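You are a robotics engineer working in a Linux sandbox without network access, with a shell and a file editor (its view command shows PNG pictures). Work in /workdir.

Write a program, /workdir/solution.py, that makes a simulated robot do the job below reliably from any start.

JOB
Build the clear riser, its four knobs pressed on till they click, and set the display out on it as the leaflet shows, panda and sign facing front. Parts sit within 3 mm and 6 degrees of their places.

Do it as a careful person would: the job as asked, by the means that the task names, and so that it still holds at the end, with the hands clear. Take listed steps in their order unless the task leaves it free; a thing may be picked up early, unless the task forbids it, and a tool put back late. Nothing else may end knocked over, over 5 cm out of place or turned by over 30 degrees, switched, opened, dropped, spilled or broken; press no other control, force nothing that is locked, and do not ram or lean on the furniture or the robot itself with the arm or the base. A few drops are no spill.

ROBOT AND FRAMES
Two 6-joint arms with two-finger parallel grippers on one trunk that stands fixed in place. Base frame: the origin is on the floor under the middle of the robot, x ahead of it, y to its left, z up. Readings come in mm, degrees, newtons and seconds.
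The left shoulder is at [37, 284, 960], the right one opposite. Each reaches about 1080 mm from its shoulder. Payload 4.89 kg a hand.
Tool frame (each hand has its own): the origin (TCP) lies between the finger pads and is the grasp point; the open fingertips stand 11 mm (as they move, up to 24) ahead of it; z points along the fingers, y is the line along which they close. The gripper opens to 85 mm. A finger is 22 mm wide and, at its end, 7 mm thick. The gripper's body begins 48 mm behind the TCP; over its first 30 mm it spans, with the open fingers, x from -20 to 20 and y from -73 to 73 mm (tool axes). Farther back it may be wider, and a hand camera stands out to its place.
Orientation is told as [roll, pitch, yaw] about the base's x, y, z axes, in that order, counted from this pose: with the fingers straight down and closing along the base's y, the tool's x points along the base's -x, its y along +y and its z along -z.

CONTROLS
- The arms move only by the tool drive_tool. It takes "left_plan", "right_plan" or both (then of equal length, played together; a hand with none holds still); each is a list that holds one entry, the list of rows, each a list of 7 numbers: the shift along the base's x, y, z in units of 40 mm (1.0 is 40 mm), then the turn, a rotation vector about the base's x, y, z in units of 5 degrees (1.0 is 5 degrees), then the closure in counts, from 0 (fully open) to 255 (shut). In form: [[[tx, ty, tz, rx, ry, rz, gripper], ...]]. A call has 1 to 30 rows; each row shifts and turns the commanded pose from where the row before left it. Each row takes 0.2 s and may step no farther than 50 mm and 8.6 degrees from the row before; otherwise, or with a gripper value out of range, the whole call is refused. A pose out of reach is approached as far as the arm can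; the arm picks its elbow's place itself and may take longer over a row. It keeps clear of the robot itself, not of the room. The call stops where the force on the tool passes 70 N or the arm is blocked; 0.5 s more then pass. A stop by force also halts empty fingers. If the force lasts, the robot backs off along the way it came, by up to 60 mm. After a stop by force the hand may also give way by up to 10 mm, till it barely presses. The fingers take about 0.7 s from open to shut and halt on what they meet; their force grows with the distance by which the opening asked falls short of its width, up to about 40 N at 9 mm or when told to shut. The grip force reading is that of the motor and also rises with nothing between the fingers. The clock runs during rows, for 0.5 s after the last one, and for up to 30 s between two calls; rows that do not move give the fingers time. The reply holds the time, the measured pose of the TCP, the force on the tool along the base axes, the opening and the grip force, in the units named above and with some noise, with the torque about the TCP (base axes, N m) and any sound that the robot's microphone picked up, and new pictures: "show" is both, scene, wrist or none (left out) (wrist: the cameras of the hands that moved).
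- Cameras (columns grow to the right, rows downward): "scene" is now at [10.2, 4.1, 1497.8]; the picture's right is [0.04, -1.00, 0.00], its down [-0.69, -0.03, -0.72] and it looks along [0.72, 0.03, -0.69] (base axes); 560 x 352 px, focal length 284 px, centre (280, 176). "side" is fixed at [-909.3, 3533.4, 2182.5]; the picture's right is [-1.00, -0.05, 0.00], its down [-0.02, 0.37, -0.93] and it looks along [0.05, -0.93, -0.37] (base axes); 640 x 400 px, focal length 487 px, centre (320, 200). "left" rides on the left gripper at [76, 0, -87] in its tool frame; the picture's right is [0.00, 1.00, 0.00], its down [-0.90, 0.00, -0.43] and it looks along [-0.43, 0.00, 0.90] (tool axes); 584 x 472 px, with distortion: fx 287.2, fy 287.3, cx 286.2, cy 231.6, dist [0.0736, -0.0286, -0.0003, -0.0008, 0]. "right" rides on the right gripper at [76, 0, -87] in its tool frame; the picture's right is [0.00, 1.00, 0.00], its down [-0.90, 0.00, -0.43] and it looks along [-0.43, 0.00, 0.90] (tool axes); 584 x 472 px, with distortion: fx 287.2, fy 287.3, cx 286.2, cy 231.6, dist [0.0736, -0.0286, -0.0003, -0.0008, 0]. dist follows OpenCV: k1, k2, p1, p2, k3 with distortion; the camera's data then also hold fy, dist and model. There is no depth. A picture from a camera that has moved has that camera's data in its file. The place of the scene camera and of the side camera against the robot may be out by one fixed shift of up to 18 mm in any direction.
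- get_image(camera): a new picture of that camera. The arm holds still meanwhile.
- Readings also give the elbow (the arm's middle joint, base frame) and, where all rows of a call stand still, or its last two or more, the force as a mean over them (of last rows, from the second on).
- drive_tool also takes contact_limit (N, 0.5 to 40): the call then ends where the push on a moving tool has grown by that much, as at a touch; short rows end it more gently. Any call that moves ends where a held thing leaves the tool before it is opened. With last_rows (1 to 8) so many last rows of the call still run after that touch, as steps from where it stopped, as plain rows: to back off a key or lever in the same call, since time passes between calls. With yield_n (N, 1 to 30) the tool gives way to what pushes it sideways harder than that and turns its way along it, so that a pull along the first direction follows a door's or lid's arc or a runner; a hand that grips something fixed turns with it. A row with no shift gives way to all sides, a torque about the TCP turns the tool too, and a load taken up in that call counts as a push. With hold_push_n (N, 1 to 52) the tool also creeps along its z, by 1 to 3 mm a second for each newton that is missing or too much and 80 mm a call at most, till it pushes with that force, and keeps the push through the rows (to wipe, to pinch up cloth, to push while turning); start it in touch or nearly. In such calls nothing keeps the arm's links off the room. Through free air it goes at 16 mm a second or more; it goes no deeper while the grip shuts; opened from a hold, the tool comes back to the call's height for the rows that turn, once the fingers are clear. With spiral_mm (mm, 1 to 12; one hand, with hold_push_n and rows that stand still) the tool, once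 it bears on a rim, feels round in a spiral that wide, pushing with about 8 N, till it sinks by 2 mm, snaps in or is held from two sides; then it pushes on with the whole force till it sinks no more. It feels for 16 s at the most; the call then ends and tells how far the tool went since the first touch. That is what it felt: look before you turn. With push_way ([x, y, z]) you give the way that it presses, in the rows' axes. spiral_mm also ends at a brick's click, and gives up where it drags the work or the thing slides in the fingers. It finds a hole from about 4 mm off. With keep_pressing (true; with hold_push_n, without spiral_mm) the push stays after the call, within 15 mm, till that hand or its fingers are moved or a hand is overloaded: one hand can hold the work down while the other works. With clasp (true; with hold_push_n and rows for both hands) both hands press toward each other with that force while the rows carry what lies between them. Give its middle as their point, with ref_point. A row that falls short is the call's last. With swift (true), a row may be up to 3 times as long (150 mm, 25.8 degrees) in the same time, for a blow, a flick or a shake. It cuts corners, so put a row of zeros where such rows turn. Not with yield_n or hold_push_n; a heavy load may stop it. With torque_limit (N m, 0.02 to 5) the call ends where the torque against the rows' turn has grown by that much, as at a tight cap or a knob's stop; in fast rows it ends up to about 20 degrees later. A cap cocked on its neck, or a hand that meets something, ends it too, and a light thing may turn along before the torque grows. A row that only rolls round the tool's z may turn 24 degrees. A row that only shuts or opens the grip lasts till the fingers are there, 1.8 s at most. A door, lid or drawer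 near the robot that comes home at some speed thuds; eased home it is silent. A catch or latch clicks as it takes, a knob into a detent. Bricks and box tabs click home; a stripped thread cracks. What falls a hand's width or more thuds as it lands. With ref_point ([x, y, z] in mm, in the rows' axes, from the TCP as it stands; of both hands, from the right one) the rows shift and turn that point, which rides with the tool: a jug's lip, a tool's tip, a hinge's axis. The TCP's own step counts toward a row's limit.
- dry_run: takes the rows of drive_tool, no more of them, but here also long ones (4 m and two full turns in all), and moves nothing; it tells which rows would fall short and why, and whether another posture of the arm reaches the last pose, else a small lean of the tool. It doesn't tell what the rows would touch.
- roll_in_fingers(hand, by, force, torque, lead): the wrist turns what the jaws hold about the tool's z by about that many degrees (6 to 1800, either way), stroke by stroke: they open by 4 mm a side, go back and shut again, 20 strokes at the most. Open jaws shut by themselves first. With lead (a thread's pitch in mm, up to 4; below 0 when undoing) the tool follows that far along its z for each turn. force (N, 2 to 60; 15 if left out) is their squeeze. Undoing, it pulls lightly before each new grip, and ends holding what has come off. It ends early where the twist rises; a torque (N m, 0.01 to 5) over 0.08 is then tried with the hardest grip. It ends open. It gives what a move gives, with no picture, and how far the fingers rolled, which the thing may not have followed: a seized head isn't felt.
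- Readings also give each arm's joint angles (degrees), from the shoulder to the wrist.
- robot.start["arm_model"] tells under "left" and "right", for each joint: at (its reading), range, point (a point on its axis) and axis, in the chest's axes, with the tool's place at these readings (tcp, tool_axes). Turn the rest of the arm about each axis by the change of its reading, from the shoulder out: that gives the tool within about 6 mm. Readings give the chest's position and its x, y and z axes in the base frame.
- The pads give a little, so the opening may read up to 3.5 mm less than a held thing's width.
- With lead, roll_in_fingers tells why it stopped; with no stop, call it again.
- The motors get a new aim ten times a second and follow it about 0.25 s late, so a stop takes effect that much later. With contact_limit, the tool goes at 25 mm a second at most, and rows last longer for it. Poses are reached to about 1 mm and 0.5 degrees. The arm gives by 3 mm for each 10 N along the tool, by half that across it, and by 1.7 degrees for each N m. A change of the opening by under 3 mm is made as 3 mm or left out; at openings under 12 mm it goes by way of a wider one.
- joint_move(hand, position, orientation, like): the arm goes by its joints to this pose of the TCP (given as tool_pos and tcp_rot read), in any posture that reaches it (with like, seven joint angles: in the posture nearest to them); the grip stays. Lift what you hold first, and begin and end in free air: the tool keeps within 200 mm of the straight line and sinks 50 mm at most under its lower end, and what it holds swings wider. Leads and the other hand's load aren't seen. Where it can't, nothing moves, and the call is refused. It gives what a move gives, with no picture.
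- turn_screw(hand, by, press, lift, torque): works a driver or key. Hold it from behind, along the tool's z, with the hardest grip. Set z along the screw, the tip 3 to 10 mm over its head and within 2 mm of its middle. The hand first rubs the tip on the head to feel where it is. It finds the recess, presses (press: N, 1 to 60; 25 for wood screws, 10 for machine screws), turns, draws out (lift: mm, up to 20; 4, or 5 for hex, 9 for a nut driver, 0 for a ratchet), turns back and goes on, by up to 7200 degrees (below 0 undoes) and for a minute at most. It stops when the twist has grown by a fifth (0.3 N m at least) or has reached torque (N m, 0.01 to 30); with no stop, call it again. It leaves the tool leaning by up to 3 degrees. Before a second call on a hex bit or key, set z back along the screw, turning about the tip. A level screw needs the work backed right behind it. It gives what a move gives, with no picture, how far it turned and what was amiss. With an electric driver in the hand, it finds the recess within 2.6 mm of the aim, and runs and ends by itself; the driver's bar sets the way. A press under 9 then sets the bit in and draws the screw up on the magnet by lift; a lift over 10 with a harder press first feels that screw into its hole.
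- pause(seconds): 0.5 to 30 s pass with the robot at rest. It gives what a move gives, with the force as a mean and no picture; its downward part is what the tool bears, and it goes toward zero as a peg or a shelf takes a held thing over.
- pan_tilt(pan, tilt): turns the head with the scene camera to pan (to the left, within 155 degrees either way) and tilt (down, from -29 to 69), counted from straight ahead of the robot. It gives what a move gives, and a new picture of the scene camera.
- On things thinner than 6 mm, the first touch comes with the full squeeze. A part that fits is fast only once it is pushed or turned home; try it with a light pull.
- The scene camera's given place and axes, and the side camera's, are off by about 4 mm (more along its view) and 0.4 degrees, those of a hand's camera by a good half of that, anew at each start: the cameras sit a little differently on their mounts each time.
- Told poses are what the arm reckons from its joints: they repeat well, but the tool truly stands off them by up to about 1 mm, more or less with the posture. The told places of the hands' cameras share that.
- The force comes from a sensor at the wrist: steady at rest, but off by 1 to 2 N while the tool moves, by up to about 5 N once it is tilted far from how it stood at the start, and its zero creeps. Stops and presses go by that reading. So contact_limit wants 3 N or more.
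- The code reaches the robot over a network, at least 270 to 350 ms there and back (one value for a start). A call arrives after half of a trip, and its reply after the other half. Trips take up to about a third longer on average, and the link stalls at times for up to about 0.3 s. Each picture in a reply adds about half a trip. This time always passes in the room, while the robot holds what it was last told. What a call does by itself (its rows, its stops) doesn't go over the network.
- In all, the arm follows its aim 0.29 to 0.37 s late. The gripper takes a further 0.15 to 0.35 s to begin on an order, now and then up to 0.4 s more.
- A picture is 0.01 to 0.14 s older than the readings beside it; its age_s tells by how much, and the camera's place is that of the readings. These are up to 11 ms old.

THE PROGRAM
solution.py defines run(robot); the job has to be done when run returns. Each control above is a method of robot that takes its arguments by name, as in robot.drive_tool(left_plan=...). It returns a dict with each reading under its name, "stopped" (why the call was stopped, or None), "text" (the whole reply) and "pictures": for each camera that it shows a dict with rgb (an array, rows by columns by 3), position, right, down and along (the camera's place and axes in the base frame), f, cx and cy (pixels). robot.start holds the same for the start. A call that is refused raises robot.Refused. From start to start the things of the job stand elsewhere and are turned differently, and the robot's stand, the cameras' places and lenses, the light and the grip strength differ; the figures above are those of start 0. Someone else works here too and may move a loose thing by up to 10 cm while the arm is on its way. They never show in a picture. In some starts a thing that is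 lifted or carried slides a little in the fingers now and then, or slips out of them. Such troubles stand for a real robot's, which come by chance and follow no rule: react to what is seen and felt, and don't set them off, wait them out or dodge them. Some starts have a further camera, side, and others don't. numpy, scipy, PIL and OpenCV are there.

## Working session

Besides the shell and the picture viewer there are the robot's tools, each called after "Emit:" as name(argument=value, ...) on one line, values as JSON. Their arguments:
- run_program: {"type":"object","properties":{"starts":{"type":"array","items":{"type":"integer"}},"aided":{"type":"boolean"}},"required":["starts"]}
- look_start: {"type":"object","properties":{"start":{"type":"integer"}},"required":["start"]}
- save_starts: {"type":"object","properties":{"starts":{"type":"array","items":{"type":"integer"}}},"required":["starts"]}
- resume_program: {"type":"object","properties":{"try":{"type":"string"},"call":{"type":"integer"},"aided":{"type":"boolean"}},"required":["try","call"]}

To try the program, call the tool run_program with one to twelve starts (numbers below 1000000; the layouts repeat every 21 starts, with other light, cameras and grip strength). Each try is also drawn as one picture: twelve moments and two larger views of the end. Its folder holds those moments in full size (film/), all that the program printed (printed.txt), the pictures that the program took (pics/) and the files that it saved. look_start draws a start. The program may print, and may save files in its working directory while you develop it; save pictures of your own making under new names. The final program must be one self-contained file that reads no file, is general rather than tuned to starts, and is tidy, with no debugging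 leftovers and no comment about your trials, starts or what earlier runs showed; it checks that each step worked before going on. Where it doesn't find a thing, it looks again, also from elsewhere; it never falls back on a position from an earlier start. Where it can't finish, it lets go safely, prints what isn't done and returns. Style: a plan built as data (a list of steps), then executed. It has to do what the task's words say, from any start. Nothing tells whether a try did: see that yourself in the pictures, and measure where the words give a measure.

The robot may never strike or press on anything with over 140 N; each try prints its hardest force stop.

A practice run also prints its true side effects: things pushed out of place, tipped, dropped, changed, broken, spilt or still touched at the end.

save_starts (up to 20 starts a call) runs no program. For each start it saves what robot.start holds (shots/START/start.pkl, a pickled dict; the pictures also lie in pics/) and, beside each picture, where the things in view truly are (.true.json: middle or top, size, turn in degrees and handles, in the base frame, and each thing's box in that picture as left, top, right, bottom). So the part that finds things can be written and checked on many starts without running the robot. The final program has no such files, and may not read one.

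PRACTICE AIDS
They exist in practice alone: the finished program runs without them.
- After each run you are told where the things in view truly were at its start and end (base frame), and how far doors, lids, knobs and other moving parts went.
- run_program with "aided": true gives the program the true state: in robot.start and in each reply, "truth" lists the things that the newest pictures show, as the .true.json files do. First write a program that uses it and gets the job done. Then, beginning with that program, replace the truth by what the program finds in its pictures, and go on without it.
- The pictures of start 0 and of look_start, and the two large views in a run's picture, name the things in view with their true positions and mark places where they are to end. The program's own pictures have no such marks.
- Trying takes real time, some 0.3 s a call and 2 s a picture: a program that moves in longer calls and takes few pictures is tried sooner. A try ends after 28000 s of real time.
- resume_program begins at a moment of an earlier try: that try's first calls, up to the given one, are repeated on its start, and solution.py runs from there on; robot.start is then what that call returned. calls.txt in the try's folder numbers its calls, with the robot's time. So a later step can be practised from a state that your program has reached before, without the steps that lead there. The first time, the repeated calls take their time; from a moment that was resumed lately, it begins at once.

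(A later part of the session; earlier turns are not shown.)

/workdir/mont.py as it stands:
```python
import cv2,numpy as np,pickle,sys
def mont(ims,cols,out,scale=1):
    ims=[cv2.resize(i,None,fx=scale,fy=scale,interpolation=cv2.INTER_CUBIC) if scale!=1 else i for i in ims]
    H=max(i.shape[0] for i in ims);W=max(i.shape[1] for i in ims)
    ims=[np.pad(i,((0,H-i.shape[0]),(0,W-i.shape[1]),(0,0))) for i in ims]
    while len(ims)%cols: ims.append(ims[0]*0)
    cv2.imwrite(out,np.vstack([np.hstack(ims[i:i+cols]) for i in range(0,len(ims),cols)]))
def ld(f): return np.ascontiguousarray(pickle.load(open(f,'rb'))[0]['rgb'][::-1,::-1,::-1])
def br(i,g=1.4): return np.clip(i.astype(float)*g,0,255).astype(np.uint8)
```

View /workdir/runs/045_start134/film.png

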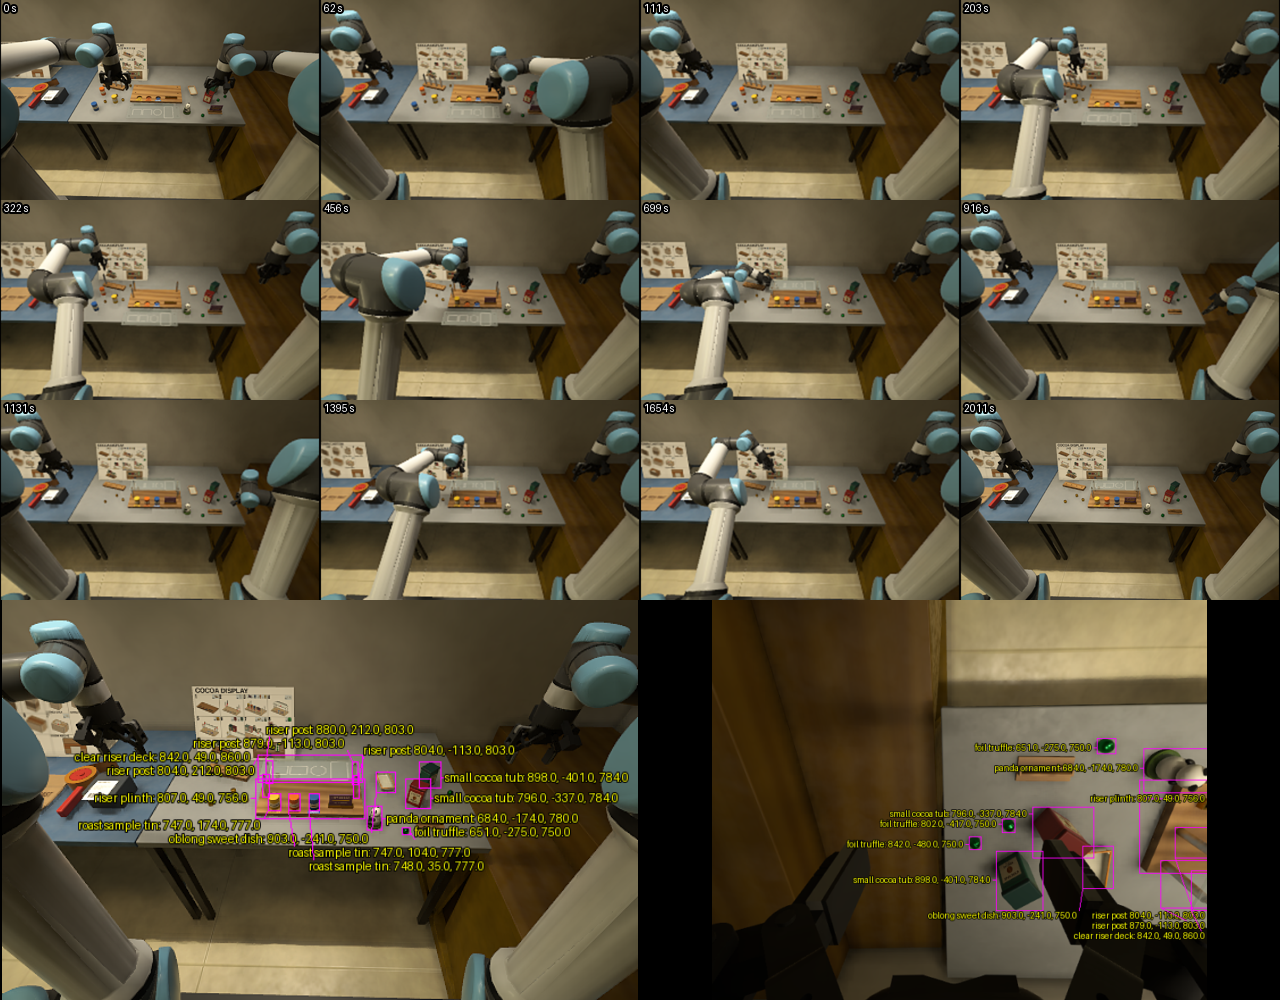

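```bash
cd /workdir; head -c 600 runs/045_start134/calls.txt; ls runs/045_start134/pics | wc -l; ls runs/045_start134/pics | grep png | tr '\n' ' ' | cut -c1-3000
```

```text
1 2.9 s drive_tool
2 6.0 s drive_tool
3 6.4 s get_image
4 9.3 s drive_tool
5 9.7 s get_image
6 12.8 s drive_tool
7 13.1 s get_image
8 16.9 s drive_tool
9 19.2 s drive_tool
10 19.5 s get_image
11 22.6 s drive_tool
12 22.9 s get_image
13 25.9 s drive_tool
14 26.2 s get_image
15 40.4 s drive_tool
16 40.7 s get_image
17 43.5 s drive_tool
18 43.9 s get_image
19 46.7 s drive_tool
20 47.0 s get_image
21 50.6 s drive_tool
22 51.1 s get_image
23 54.6 s drive_tool
24 54.9 s get_image
25 57.7 s drive_tool
26 58.0 s get_image
27 61.6 s drive_tool
28 61.9 s get_image
29 64.4 s drive_tool
30 64.8 s get_imag408
000_left.png 000_right.png 000_scene.png 000_side.png 004_left.png 006_left.png 009_left.png 013_right.png 015_right.png 018_right.png 021_right.png 023_right.png 026_right.png 028_right.png 031_right.png 033_right.png 036_right.png 038_right.png 042_left.png 045_left.png 047_left.png 050_left.png 052_left.png 055_left.png 057_left.png 060_left.png 065_right.png 075_right.png 079_left.png 089_left.png 092_left.png 094_left.png 096_left.png 103_left.png 121_left.png 123_left.png 130_left.png 136_left.png 139_left.png 144_left.png 153_left.png 156_left.png 163_left.png 171_left.png 175_right.png 180_right.png 187_right.png 191_left.png 196_left.png 202_left.png 204_left.png 211_left.png 217_left.png 219_left.png 226_left.png 233_left.png 235_left.png 237_left.png 240_right.png 243_right.png 246_left.png 248_left.png 251_right.png 254_right.png 257_left.png 259_left.png 261_left.png 267_left.png 273_left.png 275_left.png 277_left.png 286_left.png 288_left.png 290_left.png 292_left.png 294_left.png 297_left.png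 299_left.png 307_left.png 309_left.png 311_left.png 313_left.png 315_left.png 317_left.png 321_right.png 323_right.png 325_right.png 327_right.png 330_right.png 333_right.png 335_right.png 338_right.png 340_right.png 343_right.png 346_right.png 349_right.png 351_right.png 354_right.png 356_right.png 359_right.png 362_right.png 365_right.png 367_right.png 369_right.png 372_right.png 375_right.png 377_right.png 379_right.png 381_right.png 384_right.png 386_right.png 389_right.png 391_right.png 394_right.png 397_right.png 400_left.png 402_left.png 404_left.png 407_left.png 414_left.png 417_left.png 419_left.png 421_left.png 423_left.png 425_left.png 428_right.png 430_right.png 432_right.png 434_right.png 437_right.png 440_right.png 444_right.png 447_right.png 450_right.png 453_right.png 455_right.png 457_right.png 459_right.png 463_right.png 465_right.png 467_right.png 469_right.png 472_right.png 474_right.png 476_right.png 478_right.png 481_right.png 485_right.png 488_left.png 490_left.png 492_left.png 494_left.png 504_left.png 506_left.png 508_left.png 510_left.png 520_left.png 522_left.png 524_left.png 526_left.png 535_left.png 537_left.png 539_left.png 542_left.png 551_left.png 553_left.png 555_left.png 557_left.png 567_left.png 569_left.png 571_left.png 573_left.png 583_left.png 585_left.png 587_left.png 589_left.png 598_left.png 600_left.png 602_left.png 604_left.png 614_left.png 616_left.png 618_left.png 620_left.png 629_left.png 632_left.png 634_left.png 636_left.png 645_left.png 647_left.png 649_left.png 651_left.png 661_left.png 663_left.png 665_left.png 667_left.png 676_left.png 678_left.png 680_left.png 682_left.png 692_left.png 694_left.png 696_left.png 698_left.png 
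```

```bash
cd /workdir && mkdir -p v && cat > mp.py <<'E'
import sys,cv2,glob,numpy as np
d='runs/'+sys.argv[1]+'/pics/'; ims=[]
for n in sys.argv[2:]:
    f=glob.glob(d+'%03d_*.png'%int(n))[0]; im=cv2.resize(cv2.imread(f),(438,354),interpolation=cv2.INTER_AREA); cv2.putText(im,f.split('/')[-1][:-4],(4,16),0,.55,(0,255,255),1); ims.append(im)
while len(ims)%3: ims.append(0*ims[0])
cv2.imwrite('v/a.png',np.vstack([np.hstack(ims[i:i+3]) for i in range(0,len(ims),3)]))
E
python mp.py 045_start134 4 6 9 267 273 275 277 286 288 290 292 294 && echo ok
```

```text
ok
```

View /workdir/v/a.png

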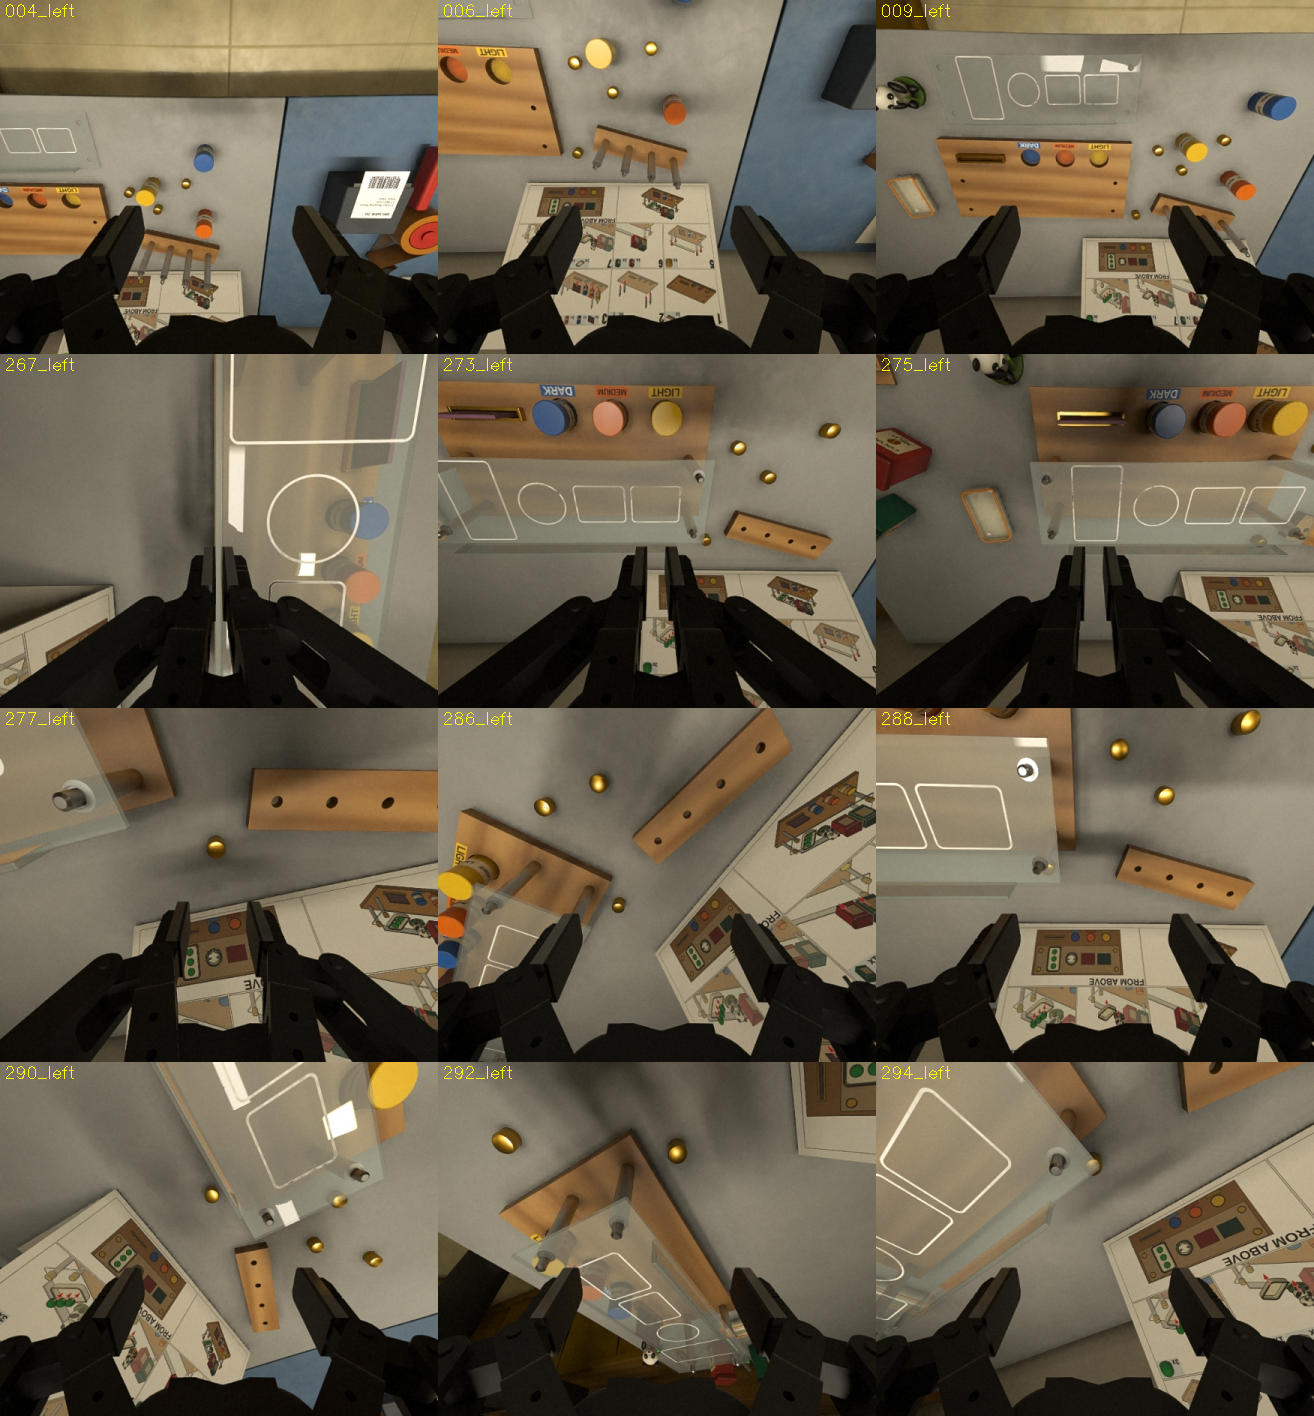

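```bash
cd /workdir && cp solution.py solution_045.py && ./build.sh dev && cat src/d_space.py
```

```text
2236 lines

# ------------------------------------------------------------------------ reach and free space

DOWN = frame(rotation=np.diag([-1.0, 1, -1]))


def tool_pose(position, angles):
    return frame(position, Rotation.from_euler("xyz", angles, degrees=True).as_matrix()) @ DOWN


def posture(side, tools):
    """For poses of the left (1) or right (-1) tool: the reach that the arm has to spare,
    the roll of its last joint, and the level direction in which it points."""
    mirror = np.array([1, side, 1])
    x, z = tools[..., :3, 0] * mirror, tools[..., :3, 2] * mirror
    wrist = place_of(tools) * mirror - 242 * z - (60, 420, 960)
    pan = np.arctan2(wrist[..., 1], wrist[..., 0]) + np.arcsin(134 / length(wrist[..., :2]))
    ahead = np.stack([np.cos(pan), np.sin(pan), 0 * pan], -1)
    link = np.cross(z, np.cross(Z, ahead))
    link /= length(link)[..., None]
    spare = 817 - np.sqrt(length(wrist - 100 * link) ** 2 - 134 ** 2)
    roll = np.degrees(np.arctan2(-(x * np.cross(link, z)).sum(-1), -(x * link).sum(-1)))
    return spare, roll, ahead * mirror


def within_reach(side, tools):
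    """The poses, drawn toward the shoulder where the arm would not get there."""
    for _ in range(2):
        spare, _, ahead = posture(side, tools)
        tools = frame(ahead * np.minimum(spare - 4, 0)[..., None]) @ tools
    return tools


def blend(side, start, goal):
    """Closely spaced tool poses from start to goal that turn the way the wrist can."""
    ends = []
    for pose in (start, goal):
        angles = Rotation.from_matrix((pose @ DOWN)[:3, :3]).as_euler("xyz", degrees=True)
        ahead = posture(side, pose)[2]
        pan = np.degrees(np.arctan2(ahead[1], ahead[0]))
        ends.append(np.r_[place_of(pose), angles[:2], pan + wrap(angles[2] - pan)])
    change = ends[1] - ends[0]
    rows = int(np.ceil(max(length(change[:3]) / 24, length(change[3:]) / 7, 1)))
    values = np.linspace(*ends, 4 * rows + 1)
    return tool_pose(values[:, :3], values[:, 3:])


def skin(parts, spacing, margin=0):
    """Points all over the parts; a fourth column holds the margin to be kept around each."""
    dense = np.vstack([part.points for part in parts] + [part.surface(3000)[0] for part in parts])
    points = dense[np.unique((dense / spacing).round(), axis=0, return_index=True)[1]]
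    return np.c_[points, np.full(len(points), margin)]


@cache
def gripper_skin(opening):
    fingers = finger_parts(opening)
    corners = np.vstack([part.points * (across, 1, 1) for part in fingers[:4] for across in (0, 1)])
    return np.vstack([np.pad(corners, ((0, 0), (0, 1))), skin(fingers[:4], 6),
                      skin(fingers[4:] + [PALM], 13, 2), skin(WRIST, 22, 6),
                      skin([FOREARM], 45, 12)])


@cache
def thing_skin(shape):
    return skin(shape.parts, np.clip(shape.radius / 5, 6, 16))


class Relief:
    """The height of the things over each millimetre of the table, widened by even margins."""
    CORNER, SIZE, UNIT = np.array([450, -800]), np.array([850, 1700]), 0.01

    def __init__(self, things):
        self.heights = np.zeros((15, *self.SIZE), np.uint16)
        for part in [part.moved(thing.pose) for thing in things for part in thing.shape.parts
                     if part.role not in ("print", "line")]:
            corners = self.cells(part.points)
            low, high = corners.min(0), corners.max(0) + 1
            inside = np.zeros(high - low, np.uint8)
            cv2.fillConvexPoly(inside, cv2.convexHull(corners - low)[..., ::-1].copy(), 1)
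            cells = np.argwhere(inside) + low
            roofs = part.planes[part.planes[:, 2] > 0.1]
            top = (-((cells + self.CORNER) @ roofs[:, :2].T + roofs[:, 3]) / roofs[:, 2]).min(-1)
            top = (top.clip(max=part.points[:, 2].max()) - TABLE).clip(0, 600) / self.UNIT
            where = (0, *cells.T)
            self.heights[where] = np.maximum(self.heights[where], top.round())
        cross = cv2.getStructuringElement(cv2.MORPH_CROSS, (3, 3))
        for narrow, wide in zip(self.heights, self.heights[1:]):
            wide[:] = cv2.dilate(cv2.dilate(narrow, cross), square(3))

    def cells(self, points):
        return np.clip(points[..., :2] - self.CORNER + 0.5, 0, self.SIZE - 1).astype(np.int32)

    def room(self, points, floor=TABLE):
        """How far the points are, seen from above, from anything that is higher than the floor."""
        free = np.uint8(TABLE + self.UNIT * self.heights[0] <= floor)
        x, y = np.moveaxis(self.cells(points), -1, 0)
        return cv2.distanceTransform(free, cv2.DIST_L2, 3)[x, y]

    def overlap(self, poses, body, margin):
        """How far a body in each of these poses would have to rise to clear everything."""
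        widths, rises = (body[:, 3].astype(int) + margin) // 2, []
        for batch in np.array_split(poses, len(poses) // 100 + 1):
            world = apply(batch, body[:, :3])
            x, y = np.moveaxis(self.cells(world), -1, 0)
            rises.append((TABLE + self.UNIT * self.heights[widths, x, y] - world[..., 2]).max(-1))
        return np.concatenate(rises)

    def crowding(self, poses, body):
        """A cost for the poses that grows as the room around the body shrinks."""
        cost, free = np.full(len(poses), np.inf), np.arange(len(poses))
        for margin, price in ((0, 9), (2, 2), (4, 0.7), (6, 0.25), (10, 0)):
            free = free[self.overlap(poses[free], body, margin) < -0.4]
            cost[free] = price
        return cost

    def route(self, side, start, goal, body, gap):
        """Poses that lead straight up from start and then, `gap` above all things, over goal."""
        poses = blend(side, start, goal)
        poses[:, 2, 3] = min(start[2, 3], goal[2, 3])
        for _ in range(2):
            rise = self.overlap(poses, body, 14) + gap
            rise[-1] = max(rise[-1], goal[2, 3] - poses[-1, 2, 3])
            rise[0] = max(rise[0], start[2, 3] - poses[0, 2, 3])
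            apart = abs(np.subtract.outer(*[np.arange(len(poses))] * 2))
            heights = (poses[:, 2, 3] + rise.clip(min=0) - 8 * (apart - 4).clip(min=0)).max(1)
            poses[:, 2, 3] = heights
            poses = within_reach(side, poses)
        return [poses[0], *poses[::4]]


# -------------------------------------------------------------------------------------- grasps

@dataclass(frozen=True)
class Handle:
    """Two opposite faces of a thing that the fingers can pinch."""
    width: float
    depths: tuple           # heights for the fingers' lowest corner, the best first
    azimuths: tuple = (0,)  # at 0 the fingers close along the thing's y
    at: tuple = (0, 0)
    shifts: tuple = (0,)    # along the faces
    squeeze: float = 12     # by how much the opening asked falls short of the width
    gap: float = 7          # by how much the fingers open to let go
    lean: float = 55        # the most that the tool may lean along the faces
    hover: float = 0        # how far over its seat the thing is let go, where the fingers lack room
    cost: float = 0
    rest: str = "upright"   # how the thing rests in the frame that all this is given in


HANDLES = {
    "plinth": [Handle(36.5, (8.5,), (90, 270), (-20, -60), lean=15),
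               Handle(36.5, (8.5,), (90, 270), (-90, -60), lean=15, cost=1),
               Handle(15, (21.5,), (0, 180), SLOT, (0, -25, 25), cost=8)],
    "deck": [Handle(4, (DECK_TOP + 1.2,), (0, 180), (0, 55.5), lean=25)],
    "post": [Handle(15, (50, 60, 70))],
    "sign": [Handle(4, (18, 30), (0, 180))],
    "knob": [Handle(19.8, (2, 4), squeeze=3)],
    "dish": [Handle(55.6, (1.5, 5), (90,), shifts=(0, -15, 15), squeeze=4),
             Handle(3, (DISH_FLOOR + 2,), (90, 270), (26, 0), (0, -15, 15), gap=5, cost=6),
             Handle(3, (DISH_FLOOR + 2,), (0, 180), (0, 49.3), gap=5, cost=9)],
    "panda": [Handle(49, (10.5,), (30, 210), (2, -3.4), lean=30),       # across a leg and its back
              Handle(49, (10.5,), (150, 330), (-2, -3.4), lean=30),
              Handle(43, (23, 34), (90, 270))],
    "truffle": [Handle(21.4, (3,), squeeze=2.5),
                Handle(21.4, (3,), squeeze=2.5, hover=7.5, cost=2)],
    **{f"{colour} tin": [Handle(36.4, (17, 26, 36))] for colour in SOCKETS},
    **{f"{colour} tub": [Handle(46, (44, 48, 60), (0,), shifts=(0, -16, 16), squeeze=6),
                         Handle(57.6, (44, 48, 60), (90,), shifts=(0, -11, 11), squeeze=6)]
       for colour in ("green", "red")},
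}


@cache
def handles(kind, rest):
    """The usual handles of an upright thing; else those across its middle, as it lies."""
    if rest == "upright":
        return HANDLES[kind]
    body = apply(SHAPES[kind].resting(rest), skin(SHAPES[kind].parts, 0.3)[:, :3])
    height = body[:, 2].max()
    depths = (0.5 if height < 10 else 1.2, *[depth for depth in (8, 20) if depth < height / 2 - 4])
    found = []
    for azimuths, (along, across) in {(0, 180): body.T[:2], (90, 270): body.T[1::-1]}.items():
        width, slack = np.ptp(across[abs(along) < 11]), max(np.ptp(along) / 2 - 40, 2)
        if width < OPEN - 4:
            found.append(Handle(width, depths, azimuths, shifts=(0, -slack, slack), rest=rest,
                                squeeze=HANDLES[kind][0].squeeze + 1))
    return found


@cache
def top_of(kind, rest):
    """Where the shut fingertips can bear on the middle of a thing."""
    body = apply(SHAPES[kind].resting(rest), skin(SHAPES[kind].parts, 1)[:, :3])
    height = body[length(body[:, :2]) < 8, 2].max()
    azimuths = (0,) if rest == "upright" else tuple(range(0, 360, 45))
    return Handle(0, (height,), azimuths, shifts=(0, 5), rest=rest)


@cache
def grasps(shape, handle):
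    """Tool poses in the thing's frame, one row for each turn after which the thing looks the
    same again, and a cost for each column."""
    leans = np.arange(-handle.lean, handle.lean + 1, 5)
    azimuth, depth, shift, lean, centred = grid(handle.azimuths, handle.depths, handle.shifts,
                                                leans, (0, 1))
    corner = -11 * np.clip(lean / 35, -1, 1) * (1 - centred)
    height = depth + (11 - abs(corner)) * abs(np.sin(np.radians(lean)))
    poses = (inverse(shape.resting(handle.rest)) @ level(*handle.at, height, azimuth)
             @ level(shift, 0, 0) @ about(Y, lean) @ DOWN
             @ level(-corner, 0, -fingertip(handle.width)))
    rank = (depth[:, None] == handle.depths).argmax(1)
    cost = handle.cost + 1.5 * rank + 2 * (shift != 0) + 3 * centred
    keep = (centred == 0) | (abs(lean) >= 35)
    knuckles = skin(finger_parts(handle.width - 3)[4:] + [PALM], 5)[:, :3]
    keep[keep] = [not any(solid.contains(apply(pose, knuckles)).any() for solid in shape.solids)
                  for pose in poses[keep]]
    return about(Z, np.arange(0, 360, shape.repeat))[:, None] @ poses[keep], cost[keep]


def effort(side, tools, relief, opening):
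    """A cost for working at each of the tool poses, infinite where the arm cannot."""
    spare, roll, _ = posture(side, raised(tools, 20))
    lean = tilt_of(tools @ DOWN)
    cost = (lean / 22) ** 2 + (roll / 125) ** 4 + ((25 - spare).clip(min=0) / 10) ** 2
    cost += 1.5 * (-tools[..., 2, 0]).clip(min=0) + 30 * tools[..., 2, 1] ** 2
    possible = (spare > 3) & (abs(roll) < 169) & (lean < 58) & (abs(tools[..., 2, 1]) < 0.3)
    cost[possible] += relief.crowding(tools[possible], gripper_skin(round(opening)))
    return np.where(possible, cost, np.inf), roll


@dataclass
class Move:
    """A way to take a thing and to bring it to a goal."""
    cost: float
    side: int
    handle: Handle
    opening: float
    grasp: np.ndarray       # the tool's pose in the thing's frame
    spin: np.ndarray        # which of the goal's equal turns the thing ends in


def choose_move(thing, goal, before, after, choices):
    """The cheapest move, given the relief when it is taken and when it is let go; or None.
    For a thing that the fingers keep missing, the choice is varied."""
    moves = []
    for side, handle in product((1, -1), choices):
        poses, cost = grasps(thing.shape, handle)
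        cost = cost + np.random.default_rng(thing.misses).random(len(cost)) * (thing.misses > 1) * 4
        leave, last_roll = effort(side, raised(goal, handle.hover) @ poses, after,
                                  min(handle.width + handle.gap, OPEN))
        if np.isinf(leave).all():
            continue
        useful = np.isfinite(leave).any(0)
        poses, cost, leave, last_roll = (a[..., useful, :, :] if a.ndim > 2 else a[..., useful]
                                         for a in (poses, cost, leave, last_roll))
        for gap, price in ((15, 0), (handle.gap, 3)):
            opening = min(handle.width + gap, OPEN)
            take, first_roll = effort(side, thing.pose @ poses, before, opening)
            total = take[:, None] + leave + abs(first_roll[:, None] - last_roll) / 150 + cost
            first, last, column = np.unravel_index(total.argmin(), total.shape)
            moves.append(Move(total.min() + price, side, handle, opening, poses[first, column],
                              poses[last, column] @ inverse(poses[first, column])))
            if total.min() < 6:
                break
    return min((move for move in moves if np.isfinite(move.cost)), key=lambda move: move.cost,
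               default=None)


def grasp_cost(thing, relief):
    """How awkward it is to take the thing where it is; infinite if it cannot be taken."""
    move = choose_move(thing, thing.pose, relief, relief, handles(thing.kind, thing.rest))
    return move.cost if move else np.inf
```

Emit:
run_program(starts=[134,138,142], aided=true)

```text
start 134: the program ran to its end; ended at 1167 s after 462 calls; force stops 0; side effects: none; picture: runs/046_start134/film.png
truly, at the start (base frame, mm): riser plinth middle [863.0, 41.0, 756.0], turned -91.0 degrees; riser post middle [970.0, 463.0, 801.0], turned -107.0 degrees; riser post middle [957.0, 417.0, 801.0], turned -107.0 degrees; riser post middle [943.0, 371.0, 801.0], turned -107.0 degrees; riser post middle [929.0, 325.0, 801.0], turned -107.0 degrees; clear riser deck middle [679.0, 57.0, 755.0], turned -89.0 degrees; small cocoa tub middle [898.0, -401.0, 784.0], turned 128.0 degrees; small cocoa tub middle [796.0, -337.0, 784.0], turned 56.0 degrees; panda ornament middle [684.0, -174.0, 780.0], turned 160.0 degrees; oblong sweet dish middle [903.0, -241.0, 750.0], turned -82.0 degrees; foil truffle middle [802.0, -417.0, 750.0], turned -132.0 degrees; foil truffle middle [651.0, -275.0, 750.0], turned -36.0 degrees; roast sample tin middle [773.0, 341.0, 771.0], turned -169.0 degrees; roast sample tin middle [858.0, 456.0, 771.0], turned -63.0 degrees; roast sample tin middle [697.0, 459.0, 771.0], turned 175.0 degrees; cocoa sign middle [690.0, -366.0, 776.0], turned -90.0 degrees
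truly, at the end (base frame, mm): riser plinth middle [806.0, 47.0, 756.0], turned -90.0 degrees; riser post middle [803.0, -115.0, 803.0], turned -151.0 degrees; riser post middle [804.0, 210.0, 803.0], turned -121.0 degrees; riser post middle [879.0, -116.0, 803.0], turned -179.0 degrees; riser post middle [880.0, 210.0, 803.0], turned -120.0 degrees; clear riser deck middle [841.0, 47.0, 860.0], turned -90.0 degrees; small cocoa tub middle [840.0, 159.0, 894.0], turned 90.0 degrees; small cocoa tub middle [839.0, 89.0, 894.0], turned 90.0 degrees; panda ornament middle [839.0, 17.0, 890.0], turned -90.0 degrees; oblong sweet dish middle [837.0, -57.0, 860.0], turned -91.0 degrees; roast sample tin middle [746.0, 173.0, 777.0], turned 176.0 degrees; roast sample tin middle [748.0, 102.0, 777.0], turned -93.0 degrees; roast sample tin middle [747.0, 33.0, 777.0], turned 129.0 degrees; cocoa sign middle [746.0, -62.0, 790.0], turned -90.0 degrees; riser knob middle [880.0, 210.0, 859.0], turned -91.0 degrees; riser knob middle [879.0, -116.0, 859.0], turned -125.0 degrees
0 setbacks; ['The riser is built and the display is set out.']

start 138: the program ran to its end; ended at 1259 s after 489 calls; force stops 0; side effects: none; picture: runs/046_start138/film.png
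truly, at the start (base frame, mm): riser plinth middle [899.0, 6.0, 756.0], turned -84.0 degrees; riser post middle [978.0, 448.0, 801.0], turned -117.0 degrees; riser post middle [956.0, 406.0, 801.0], turned -117.0 degrees; riser post middle [934.0, 363.0, 801.0], turned -117.0 degrees; riser post middle [912.0, 320.0, 801.0], turned -117.0 degrees; clear riser deck middle [684.0, 4.0, 755.0], turned -86.0 degrees; small cocoa tub middle [924.0, -241.0, 784.0], turned -80.0 degrees; small cocoa tub middle [745.0, -460.0, 784.0], turned 82.0 degrees; panda ornament middle [660.0, -250.0, 780.0], turned -177.0 degrees; oblong sweet dish middle [840.0, -370.0, 750.0], turned -171.0 degrees; foil truffle middle [1047.0, -221.0, 750.0], turned 85.0 degrees; foil truffle middle [622.0, -331.0, 750.0], turned 33.0 degrees; foil truffle middle [961.0, -365.0, 750.0], turned 94.0 degrees; roast sample tin middle [689.0, 517.0, 771.0], turned -92.0 degrees; roast sample tin middle [636.0, 395.0, 771.0], turned -30.0 degrees; roast sample tin middle [731.0, 243.0, 771.0], turned -105.0 degrees
truly, at the end (base frame, mm): riser plinth middle [809.0, 22.0, 756.0], turned -89.0 degrees; riser post middle [808.0, -141.0, 803.0], turned -153.0 degrees; riser post middle [805.0, 185.0, 803.0], turned -135.0 degrees; riser post middle [884.0, -140.0, 803.0], turned -150.0 degrees; riser post middle [881.0, 185.0, 803.0], turned -135.0 degrees; clear riser deck middle [844.0, 22.0, 860.0], turned -89.0 degrees; small cocoa tub middle [841.0, 134.0, 894.0], turned -90.0 degrees; small cocoa tub middle [843.0, 65.0, 894.0], turned 90.0 degrees; panda ornament middle [842.0, -6.0, 890.0], turned -90.0 degrees; oblong sweet dish middle [843.0, -81.0, 860.0], turned -90.0 degrees;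 foil truffle middle [843.0, -81.0, 864.0], turned 160.0 degrees; foil truffle middle [873.0, -81.0, 864.0], turned 105.0 degrees; roast sample tin middle [749.0, 146.0, 777.0], turned -106.0 degrees; roast sample tin middle [749.0, 75.0, 777.0], turned -60.0 degrees; roast sample tin middle [750.0, 7.0, 777.0], turned -123.0 degrees; cocoa sign middle [751.0, -90.0, 790.0], turned -89.0 degrees
2 setbacks; ['The riser is built and the display is set out.']

start 142: the program ran to its end; ended at 1165 s after 432 calls; force stops 0; side effects: none; picture: runs/046_start142/film.png
truly, at the start (base frame, mm): riser plinth middle [998.0, -77.0, 756.0], turned 3.0 degrees; riser post middle [937.0, 489.0, 801.0], turned -101.0 degrees; riser post middle [927.0, 442.0, 801.0], turned -101.0 degrees; riser post middle [918.0, 395.0, 801.0], turned -101.0 degrees; riser post middle [909.0, 348.0, 801.0], turned -101.0 degrees; clear riser deck middle [682.0, 28.0, 755.0], turned -90.0 degrees; small cocoa tub middle [990.0, -247.0, 784.0], turned -21.0 degrees; small cocoa tub middle [774.0, -450.0, 784.0], turned -56.0 degrees; panda ornament middle [877.0, -475.0, 780.0], turned -95.0 degrees; oblong sweet dish middle [1001.0, -384.0, 750.0], turned 140.0 degrees; foil truffle middle [734.0, -340.0, 750.0], turned 19.0 degrees; foil truffle middle [851.0, -222.0, 750.0], turned 99.0 degrees; foil truffle middle [873.0, -290.0, 750.0], turned -133.0 degrees; roast sample tin middle [716.0, 414.0, 771.0], turned 134.0 degrees; roast sample tin middle [749.0, 311.0, 771.0], turned 110.0 degrees; roast sample tin middle [787.0, 120.0, 771.0], turned 122.0 degrees
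truly, at the end (base frame, mm): riser plinth middle [804.0, 13.0, 756.0], turned -88.0 degrees; riser post middle [808.0, -151.0, 803.0], turned -147.0 degrees; riser post middle [795.0, 176.0, 803.0], turned -117.0 degrees; riser post middle [884.0, -147.0, 803.0], turned -177.0 degrees; riser post middle [871.0, 178.0, 803.0], turned -103.0 degrees; clear riser deck middle [839.0, 14.0, 860.0], turned -88.0 degrees; small cocoa tub middle [832.0, 126.0, 894.0], turned -88.0 degrees; small cocoa tub middle [835.0, 58.0, 894.0], turned -88.0 degrees; panda ornament middle [837.0, -14.0, 890.0], turned -87.0 degrees; oblong sweet dish middle [839.0, -89.0, 860.0], turned 93.0 degrees; foil truffle middle [867.0, -88.0, 864.0], turned 15.0 degrees; foil truffle middle [839.0, -89.0, 864.0], turned 116.0 degrees; foil truffle middle [811.0, -90.0, 864.0], turned -115.0 degrees; roast sample tin middle [739.0, 135.0, 777.0], turned 121.0 degrees; roast sample tin middle [743.0, 65.0, 777.0], turned 97.0 degrees; roast sample tin middle [745.0, -6.0, 777.0], turned 95.0 degrees
0 setbacks; ['The riser is built and the display is set out.']
```

```bash
cd /workdir && awk '/STEP set knob 1/{f=1} /STEP set knob 2/{f=0} f' runs/046_start134/log.txt | cut -c1-220; grep PRINT runs/046_start*/log.txt | cut -c1-200; cat tv.py | head -40; cat runs/045_start134/pics/277_left.json | head -c 700; sed -n 245,275p runs/045_start134/calls.txt | tr '\n' ';'
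```

```text
 656.1 STEP set knob 1 on its post call 255
 656.1   plan knob upright [960.8 260.2 740. ] -> [881.3 209.  851.4] L c0.9 w20 o35 | lean 5 roll -14 spare 32 | lean 5 roll -10 spare 85 0.3s
 661.6   #256 l 14 d [ 156.3  322.9 -139.6] g 151  -> [961.2, 260.7, 877.2] F [0.3, -0.3, 0.6] w 34.6 0.1 
 661.6   look p067_take_l 
 661.6   confirm knob True n 33 share 0.92 like 0.64 [960.4 260.4 740. ] 0.0 err [ 0.4 -0.6 -0. ] yaw 0.0 tilt 0.0/0
 663.6   #258 l 2 d [-1.3 -0.2  0. ] g 151  -> [959.9, 260.6, 877.0] F [0.3, 0.0, 0.6] w 34.6 0.2 
 669.0   #259 l 23 d [  -0.    -0.1 -109.8] g 151 {'contact_limit': 6} -> [959.7, 260.5, 767.1] F [0.4, 0.3, 0.5] w 34.6 0.0 
 671.4   #260 l 4 d [0. 0. 0.] g 204  -> [959.7, 260.6, 767.2] F [0.6, 0.3, 0.6] w 19.2 17.2 
 675.4   #261 l 15 d [-79.1 -51.4 155.1] g 204  -> [880.8, 210.1, 922.1] F [0.7, 0.1, 0.1] w 19.2 17.2 
 675.4   look p068_set_down_l held err [ 0.5 -1.  -0.2] yaw 0.0 tilt 0.3/0
 675.4   confirm plinth True n 462 share 0.70 like 0.32 [807.1  46.4 740. ] -90.3 err [ 1.  -0.6  0. ] yaw -0.3 tilt 0.0/0
 677.4   #263 l 2 d [-0.1 -0.9  0. ] g 204  -> [880.7, 208.4, 921.7] F [0.4, 0.2, 0.1] w 19.2 17.7 
 682.3   #264 l 19 d [  0.    0.8 -45.1] g 204 {'contact_limit': 4} -> [881.3, 209.1, 878.8] F [0.2, 0.0, 1.0] w 19.2 17.3 stopped in row 19: TOUCH
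 684.4   #265 l 4 d [0. 0. 0.] g 176  -> [881.3, 209.1, 878.9] F [0.2, -0.1, 0.8] w 26.9 0.0 
 686.3   #266 l 4 d [ 0.   0.  44.3] g 176  -> [880.3, 209.2, 923.4] F [0.1, 0.1, 0.2] w 26.9 0.1 
 686.3   look p069_check_l 
 686.3   confirm plinth True n 471 share 0.70 like 0.41 [807.1  46.6 740. ] -90.3 err [ 1.  -0.4  0. ] yaw -0.3 tilt 0.0/0
 686.3   confirm knob True n 37 share 1.00 like 0.67 [881.7 209.  851.4] -0.3 err [ 0.7 -1.  -0.6] yaw 0.0 tilt 0.0/0
runs/046_start134/log.txt:1166.2 PRINT The riser is built and the display is set out.
runs/046_start134/log.txt:1166.2 PRINT GRADE knob unseen; knob unseen; knob unseen; knob unseen; sign unseen; panda [2.2, 0.3, 0.0] y0 t0; truffle [0.0, -2.4, 0.2] y0 t0; truffle [1.1, -1.4, 0.2] y0 t
runs/046_start138/log.txt: 308.4 PRINT stand post 4 in the plinth: the post slipped out of the fingers; trying again
runs/046_start138/log.txt: 741.8 PRINT set knob 2 on its post: the knob slipped out of the fingers; trying again
runs/046_start138/log.txt:1258.7 PRINT The riser is built and the display is set out.
runs/046_start138/log.txt:1258.7 PRINT GRADE knob unseen; knob unseen; knob unseen; knob unseen; sign unseen
runs/046_start142/log.txt:1164.8 PRINT The riser is built and the display is set out.
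runs/046_start142/log.txt:1164.8 PRINT GRADE knob unseen; knob unseen; knob unseen; knob unseen; sign unseen; dish [-0.5, -1.7, 0.0] y1 t0; truffle [-0.4, -2.7, 0.2] y0 t0; truffle [-0.5, -1.7, 0.2] y
"""offline helpers"""
import glob,pickle,time,sys
for _f in sorted(glob.glob('/workdir/src/[a-z]_*.py')): exec(compile(open(_f).read(),_f,'exec'))
from mont import mont,br
np.set_printoptions(precision=1,suppress=True,linewidth=190)
def toolof(r,h): return frame(r[h+'_tool_pos'],Rotation.from_euler('xyz',r[h+'_tcp_rot'],degrees=True).as_matrix()@np.diag([-1.,1,-1]))
def load(f,h,lens):
    p,T,r=pickle.load(open(f,'rb'))
    if h+'_tool_pos' in r: v=View(p,lens,toolof(r,h),r[h+'_grip_width'])
    else:
        v=View(p,lens,None,85); v.tool=v.told@inverse(frame((76,0,-87),np.array([[0,1,0],[-.903,0,-.4295],[-.4295,0,.903]]).T))
    v.truth=T or []; v.hand=h; v.name=f; return v
def survey_views(d,pat='s[012]'):
    L={'left':Lens(),'right':Lens()}; V=[]
    for h in L:
        vs=[load(f,h,L[h]) for f in sorted(glob.glob(f'{d}/{pat}{h[0]}.pkl'))]; L[h].grey=balance(vs); V+=vs
    return V,L
def draw(v,things,g=1.3,k=1,hid=False):
    im=br(v.picture['rgb'][...,::-1],g).copy()
    if hid: m=v.hidden(); im[m&~(cv2.erode(m.astype(np.uint8),np.ones((3,3)))>0)]=(255,0,255)
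    if k!=1: im=cv2.resize(im,None,fx=k,fy=k,interpolation=cv2.INTER_CUBIC)
    for t in things:
        P=contour(v,[t])[0]
        for u in ((v.project(P)+.5)*k-.5).round().astype(int):
            if 0<=u[0]<im.shape[1] and 0<=u[1]<im.shape[0]: im[u[1],u[0]]=(255,255,0)
    return im[::-1,::-1].copy()
def crop(v,t,size=200,g=1.4,things=None,kmax=5):
    uv=v.project(apply(t.pose,t.shape.points)); m=(uv.max(0)+uv.min(0))/2; k=min(kmax,(size-10)/(np.ptp(uv,axis=0).max()+10)); c=size/2
    im=br(cv2.warpAffine(v.picture['rgb'][...,::-1],np.array([[-k,0,c+k*m[0]],[0,-k,c+k*m[1]]]),(size,size),flags=cv2.INTER_CUBIC),g).copy()
    for o in things or [t]:
        P=contour(v,[o])[0]
        for p in (c-k*(v.project(P)-m)).round().astype(int):
            if 0<=p.min() and p.max()<size: im[p[1],p[0]]=(255,255,0)
    return im
DIRS=sorted(glob.glob('/workdir/runs/005_start*')+glob.glob('/workdir/runs/007_start*'),key=lambda d:int(d.split('start')[1])%21)
class Shot:
    def __init__(s,f):
        d=pickle.load(open(f,'rb')); s.__dict__.update(d); s.name=f
        d['picture']['rgb']=cv2.imdecode(d['picture']['rgb'],1)
        s.view=View(d['picture'],Lens(d['error'],d['grey']),d['tool'],d['opening'])
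{"position": [880.2, 281.9, 957.4], "right": [0.2611, 0.9653, 0.003], "down": [0.8296, -0.226, 0.5106], "along": [0.4936, -0.1309, -0.8598], "f": 287.2, "cx": 286.2, "cy": 231.6, "fy": 287.3, "dist": [0.0736, -0.0286, -0.0003, -0.0008, 0], "model": "radial", "age_s": 0.029}245 644.3 s drive_tool;246 644.7 s get_image;247 648.2 s drive_tool;248 648.7 s get_image;249 656.4 s drive_tool;250 656.7 s get_image;251 661.1 s drive_tool;252 661.4 s get_image;253 665.8 s drive_tool;254 666.1 s get_image;255 670.5 s drive_tool;256 670.9 s get_image;257 691.2 s drive_tool;258 692.5 s drive_tool;259 699.4 s drive_tool;260 701.5 s drive_tool;261 704.1 s drive_tool;262 711.9 s drive_tool;263 712.3 s get_image;264 715.8 s drive_tool;265 716.2 s get_image;266 719.7 s drive_tool;267 720.0 s get_image;268 724.9 s drive_tool;269 725.2 s get_image;270 728.2 s drive_tool;271 728.5 s get_image;272 731.9 s drive_tool;273 732.2 s get_image;274 736.0 s drive_tool;275 738.5 s drive_tool;
```

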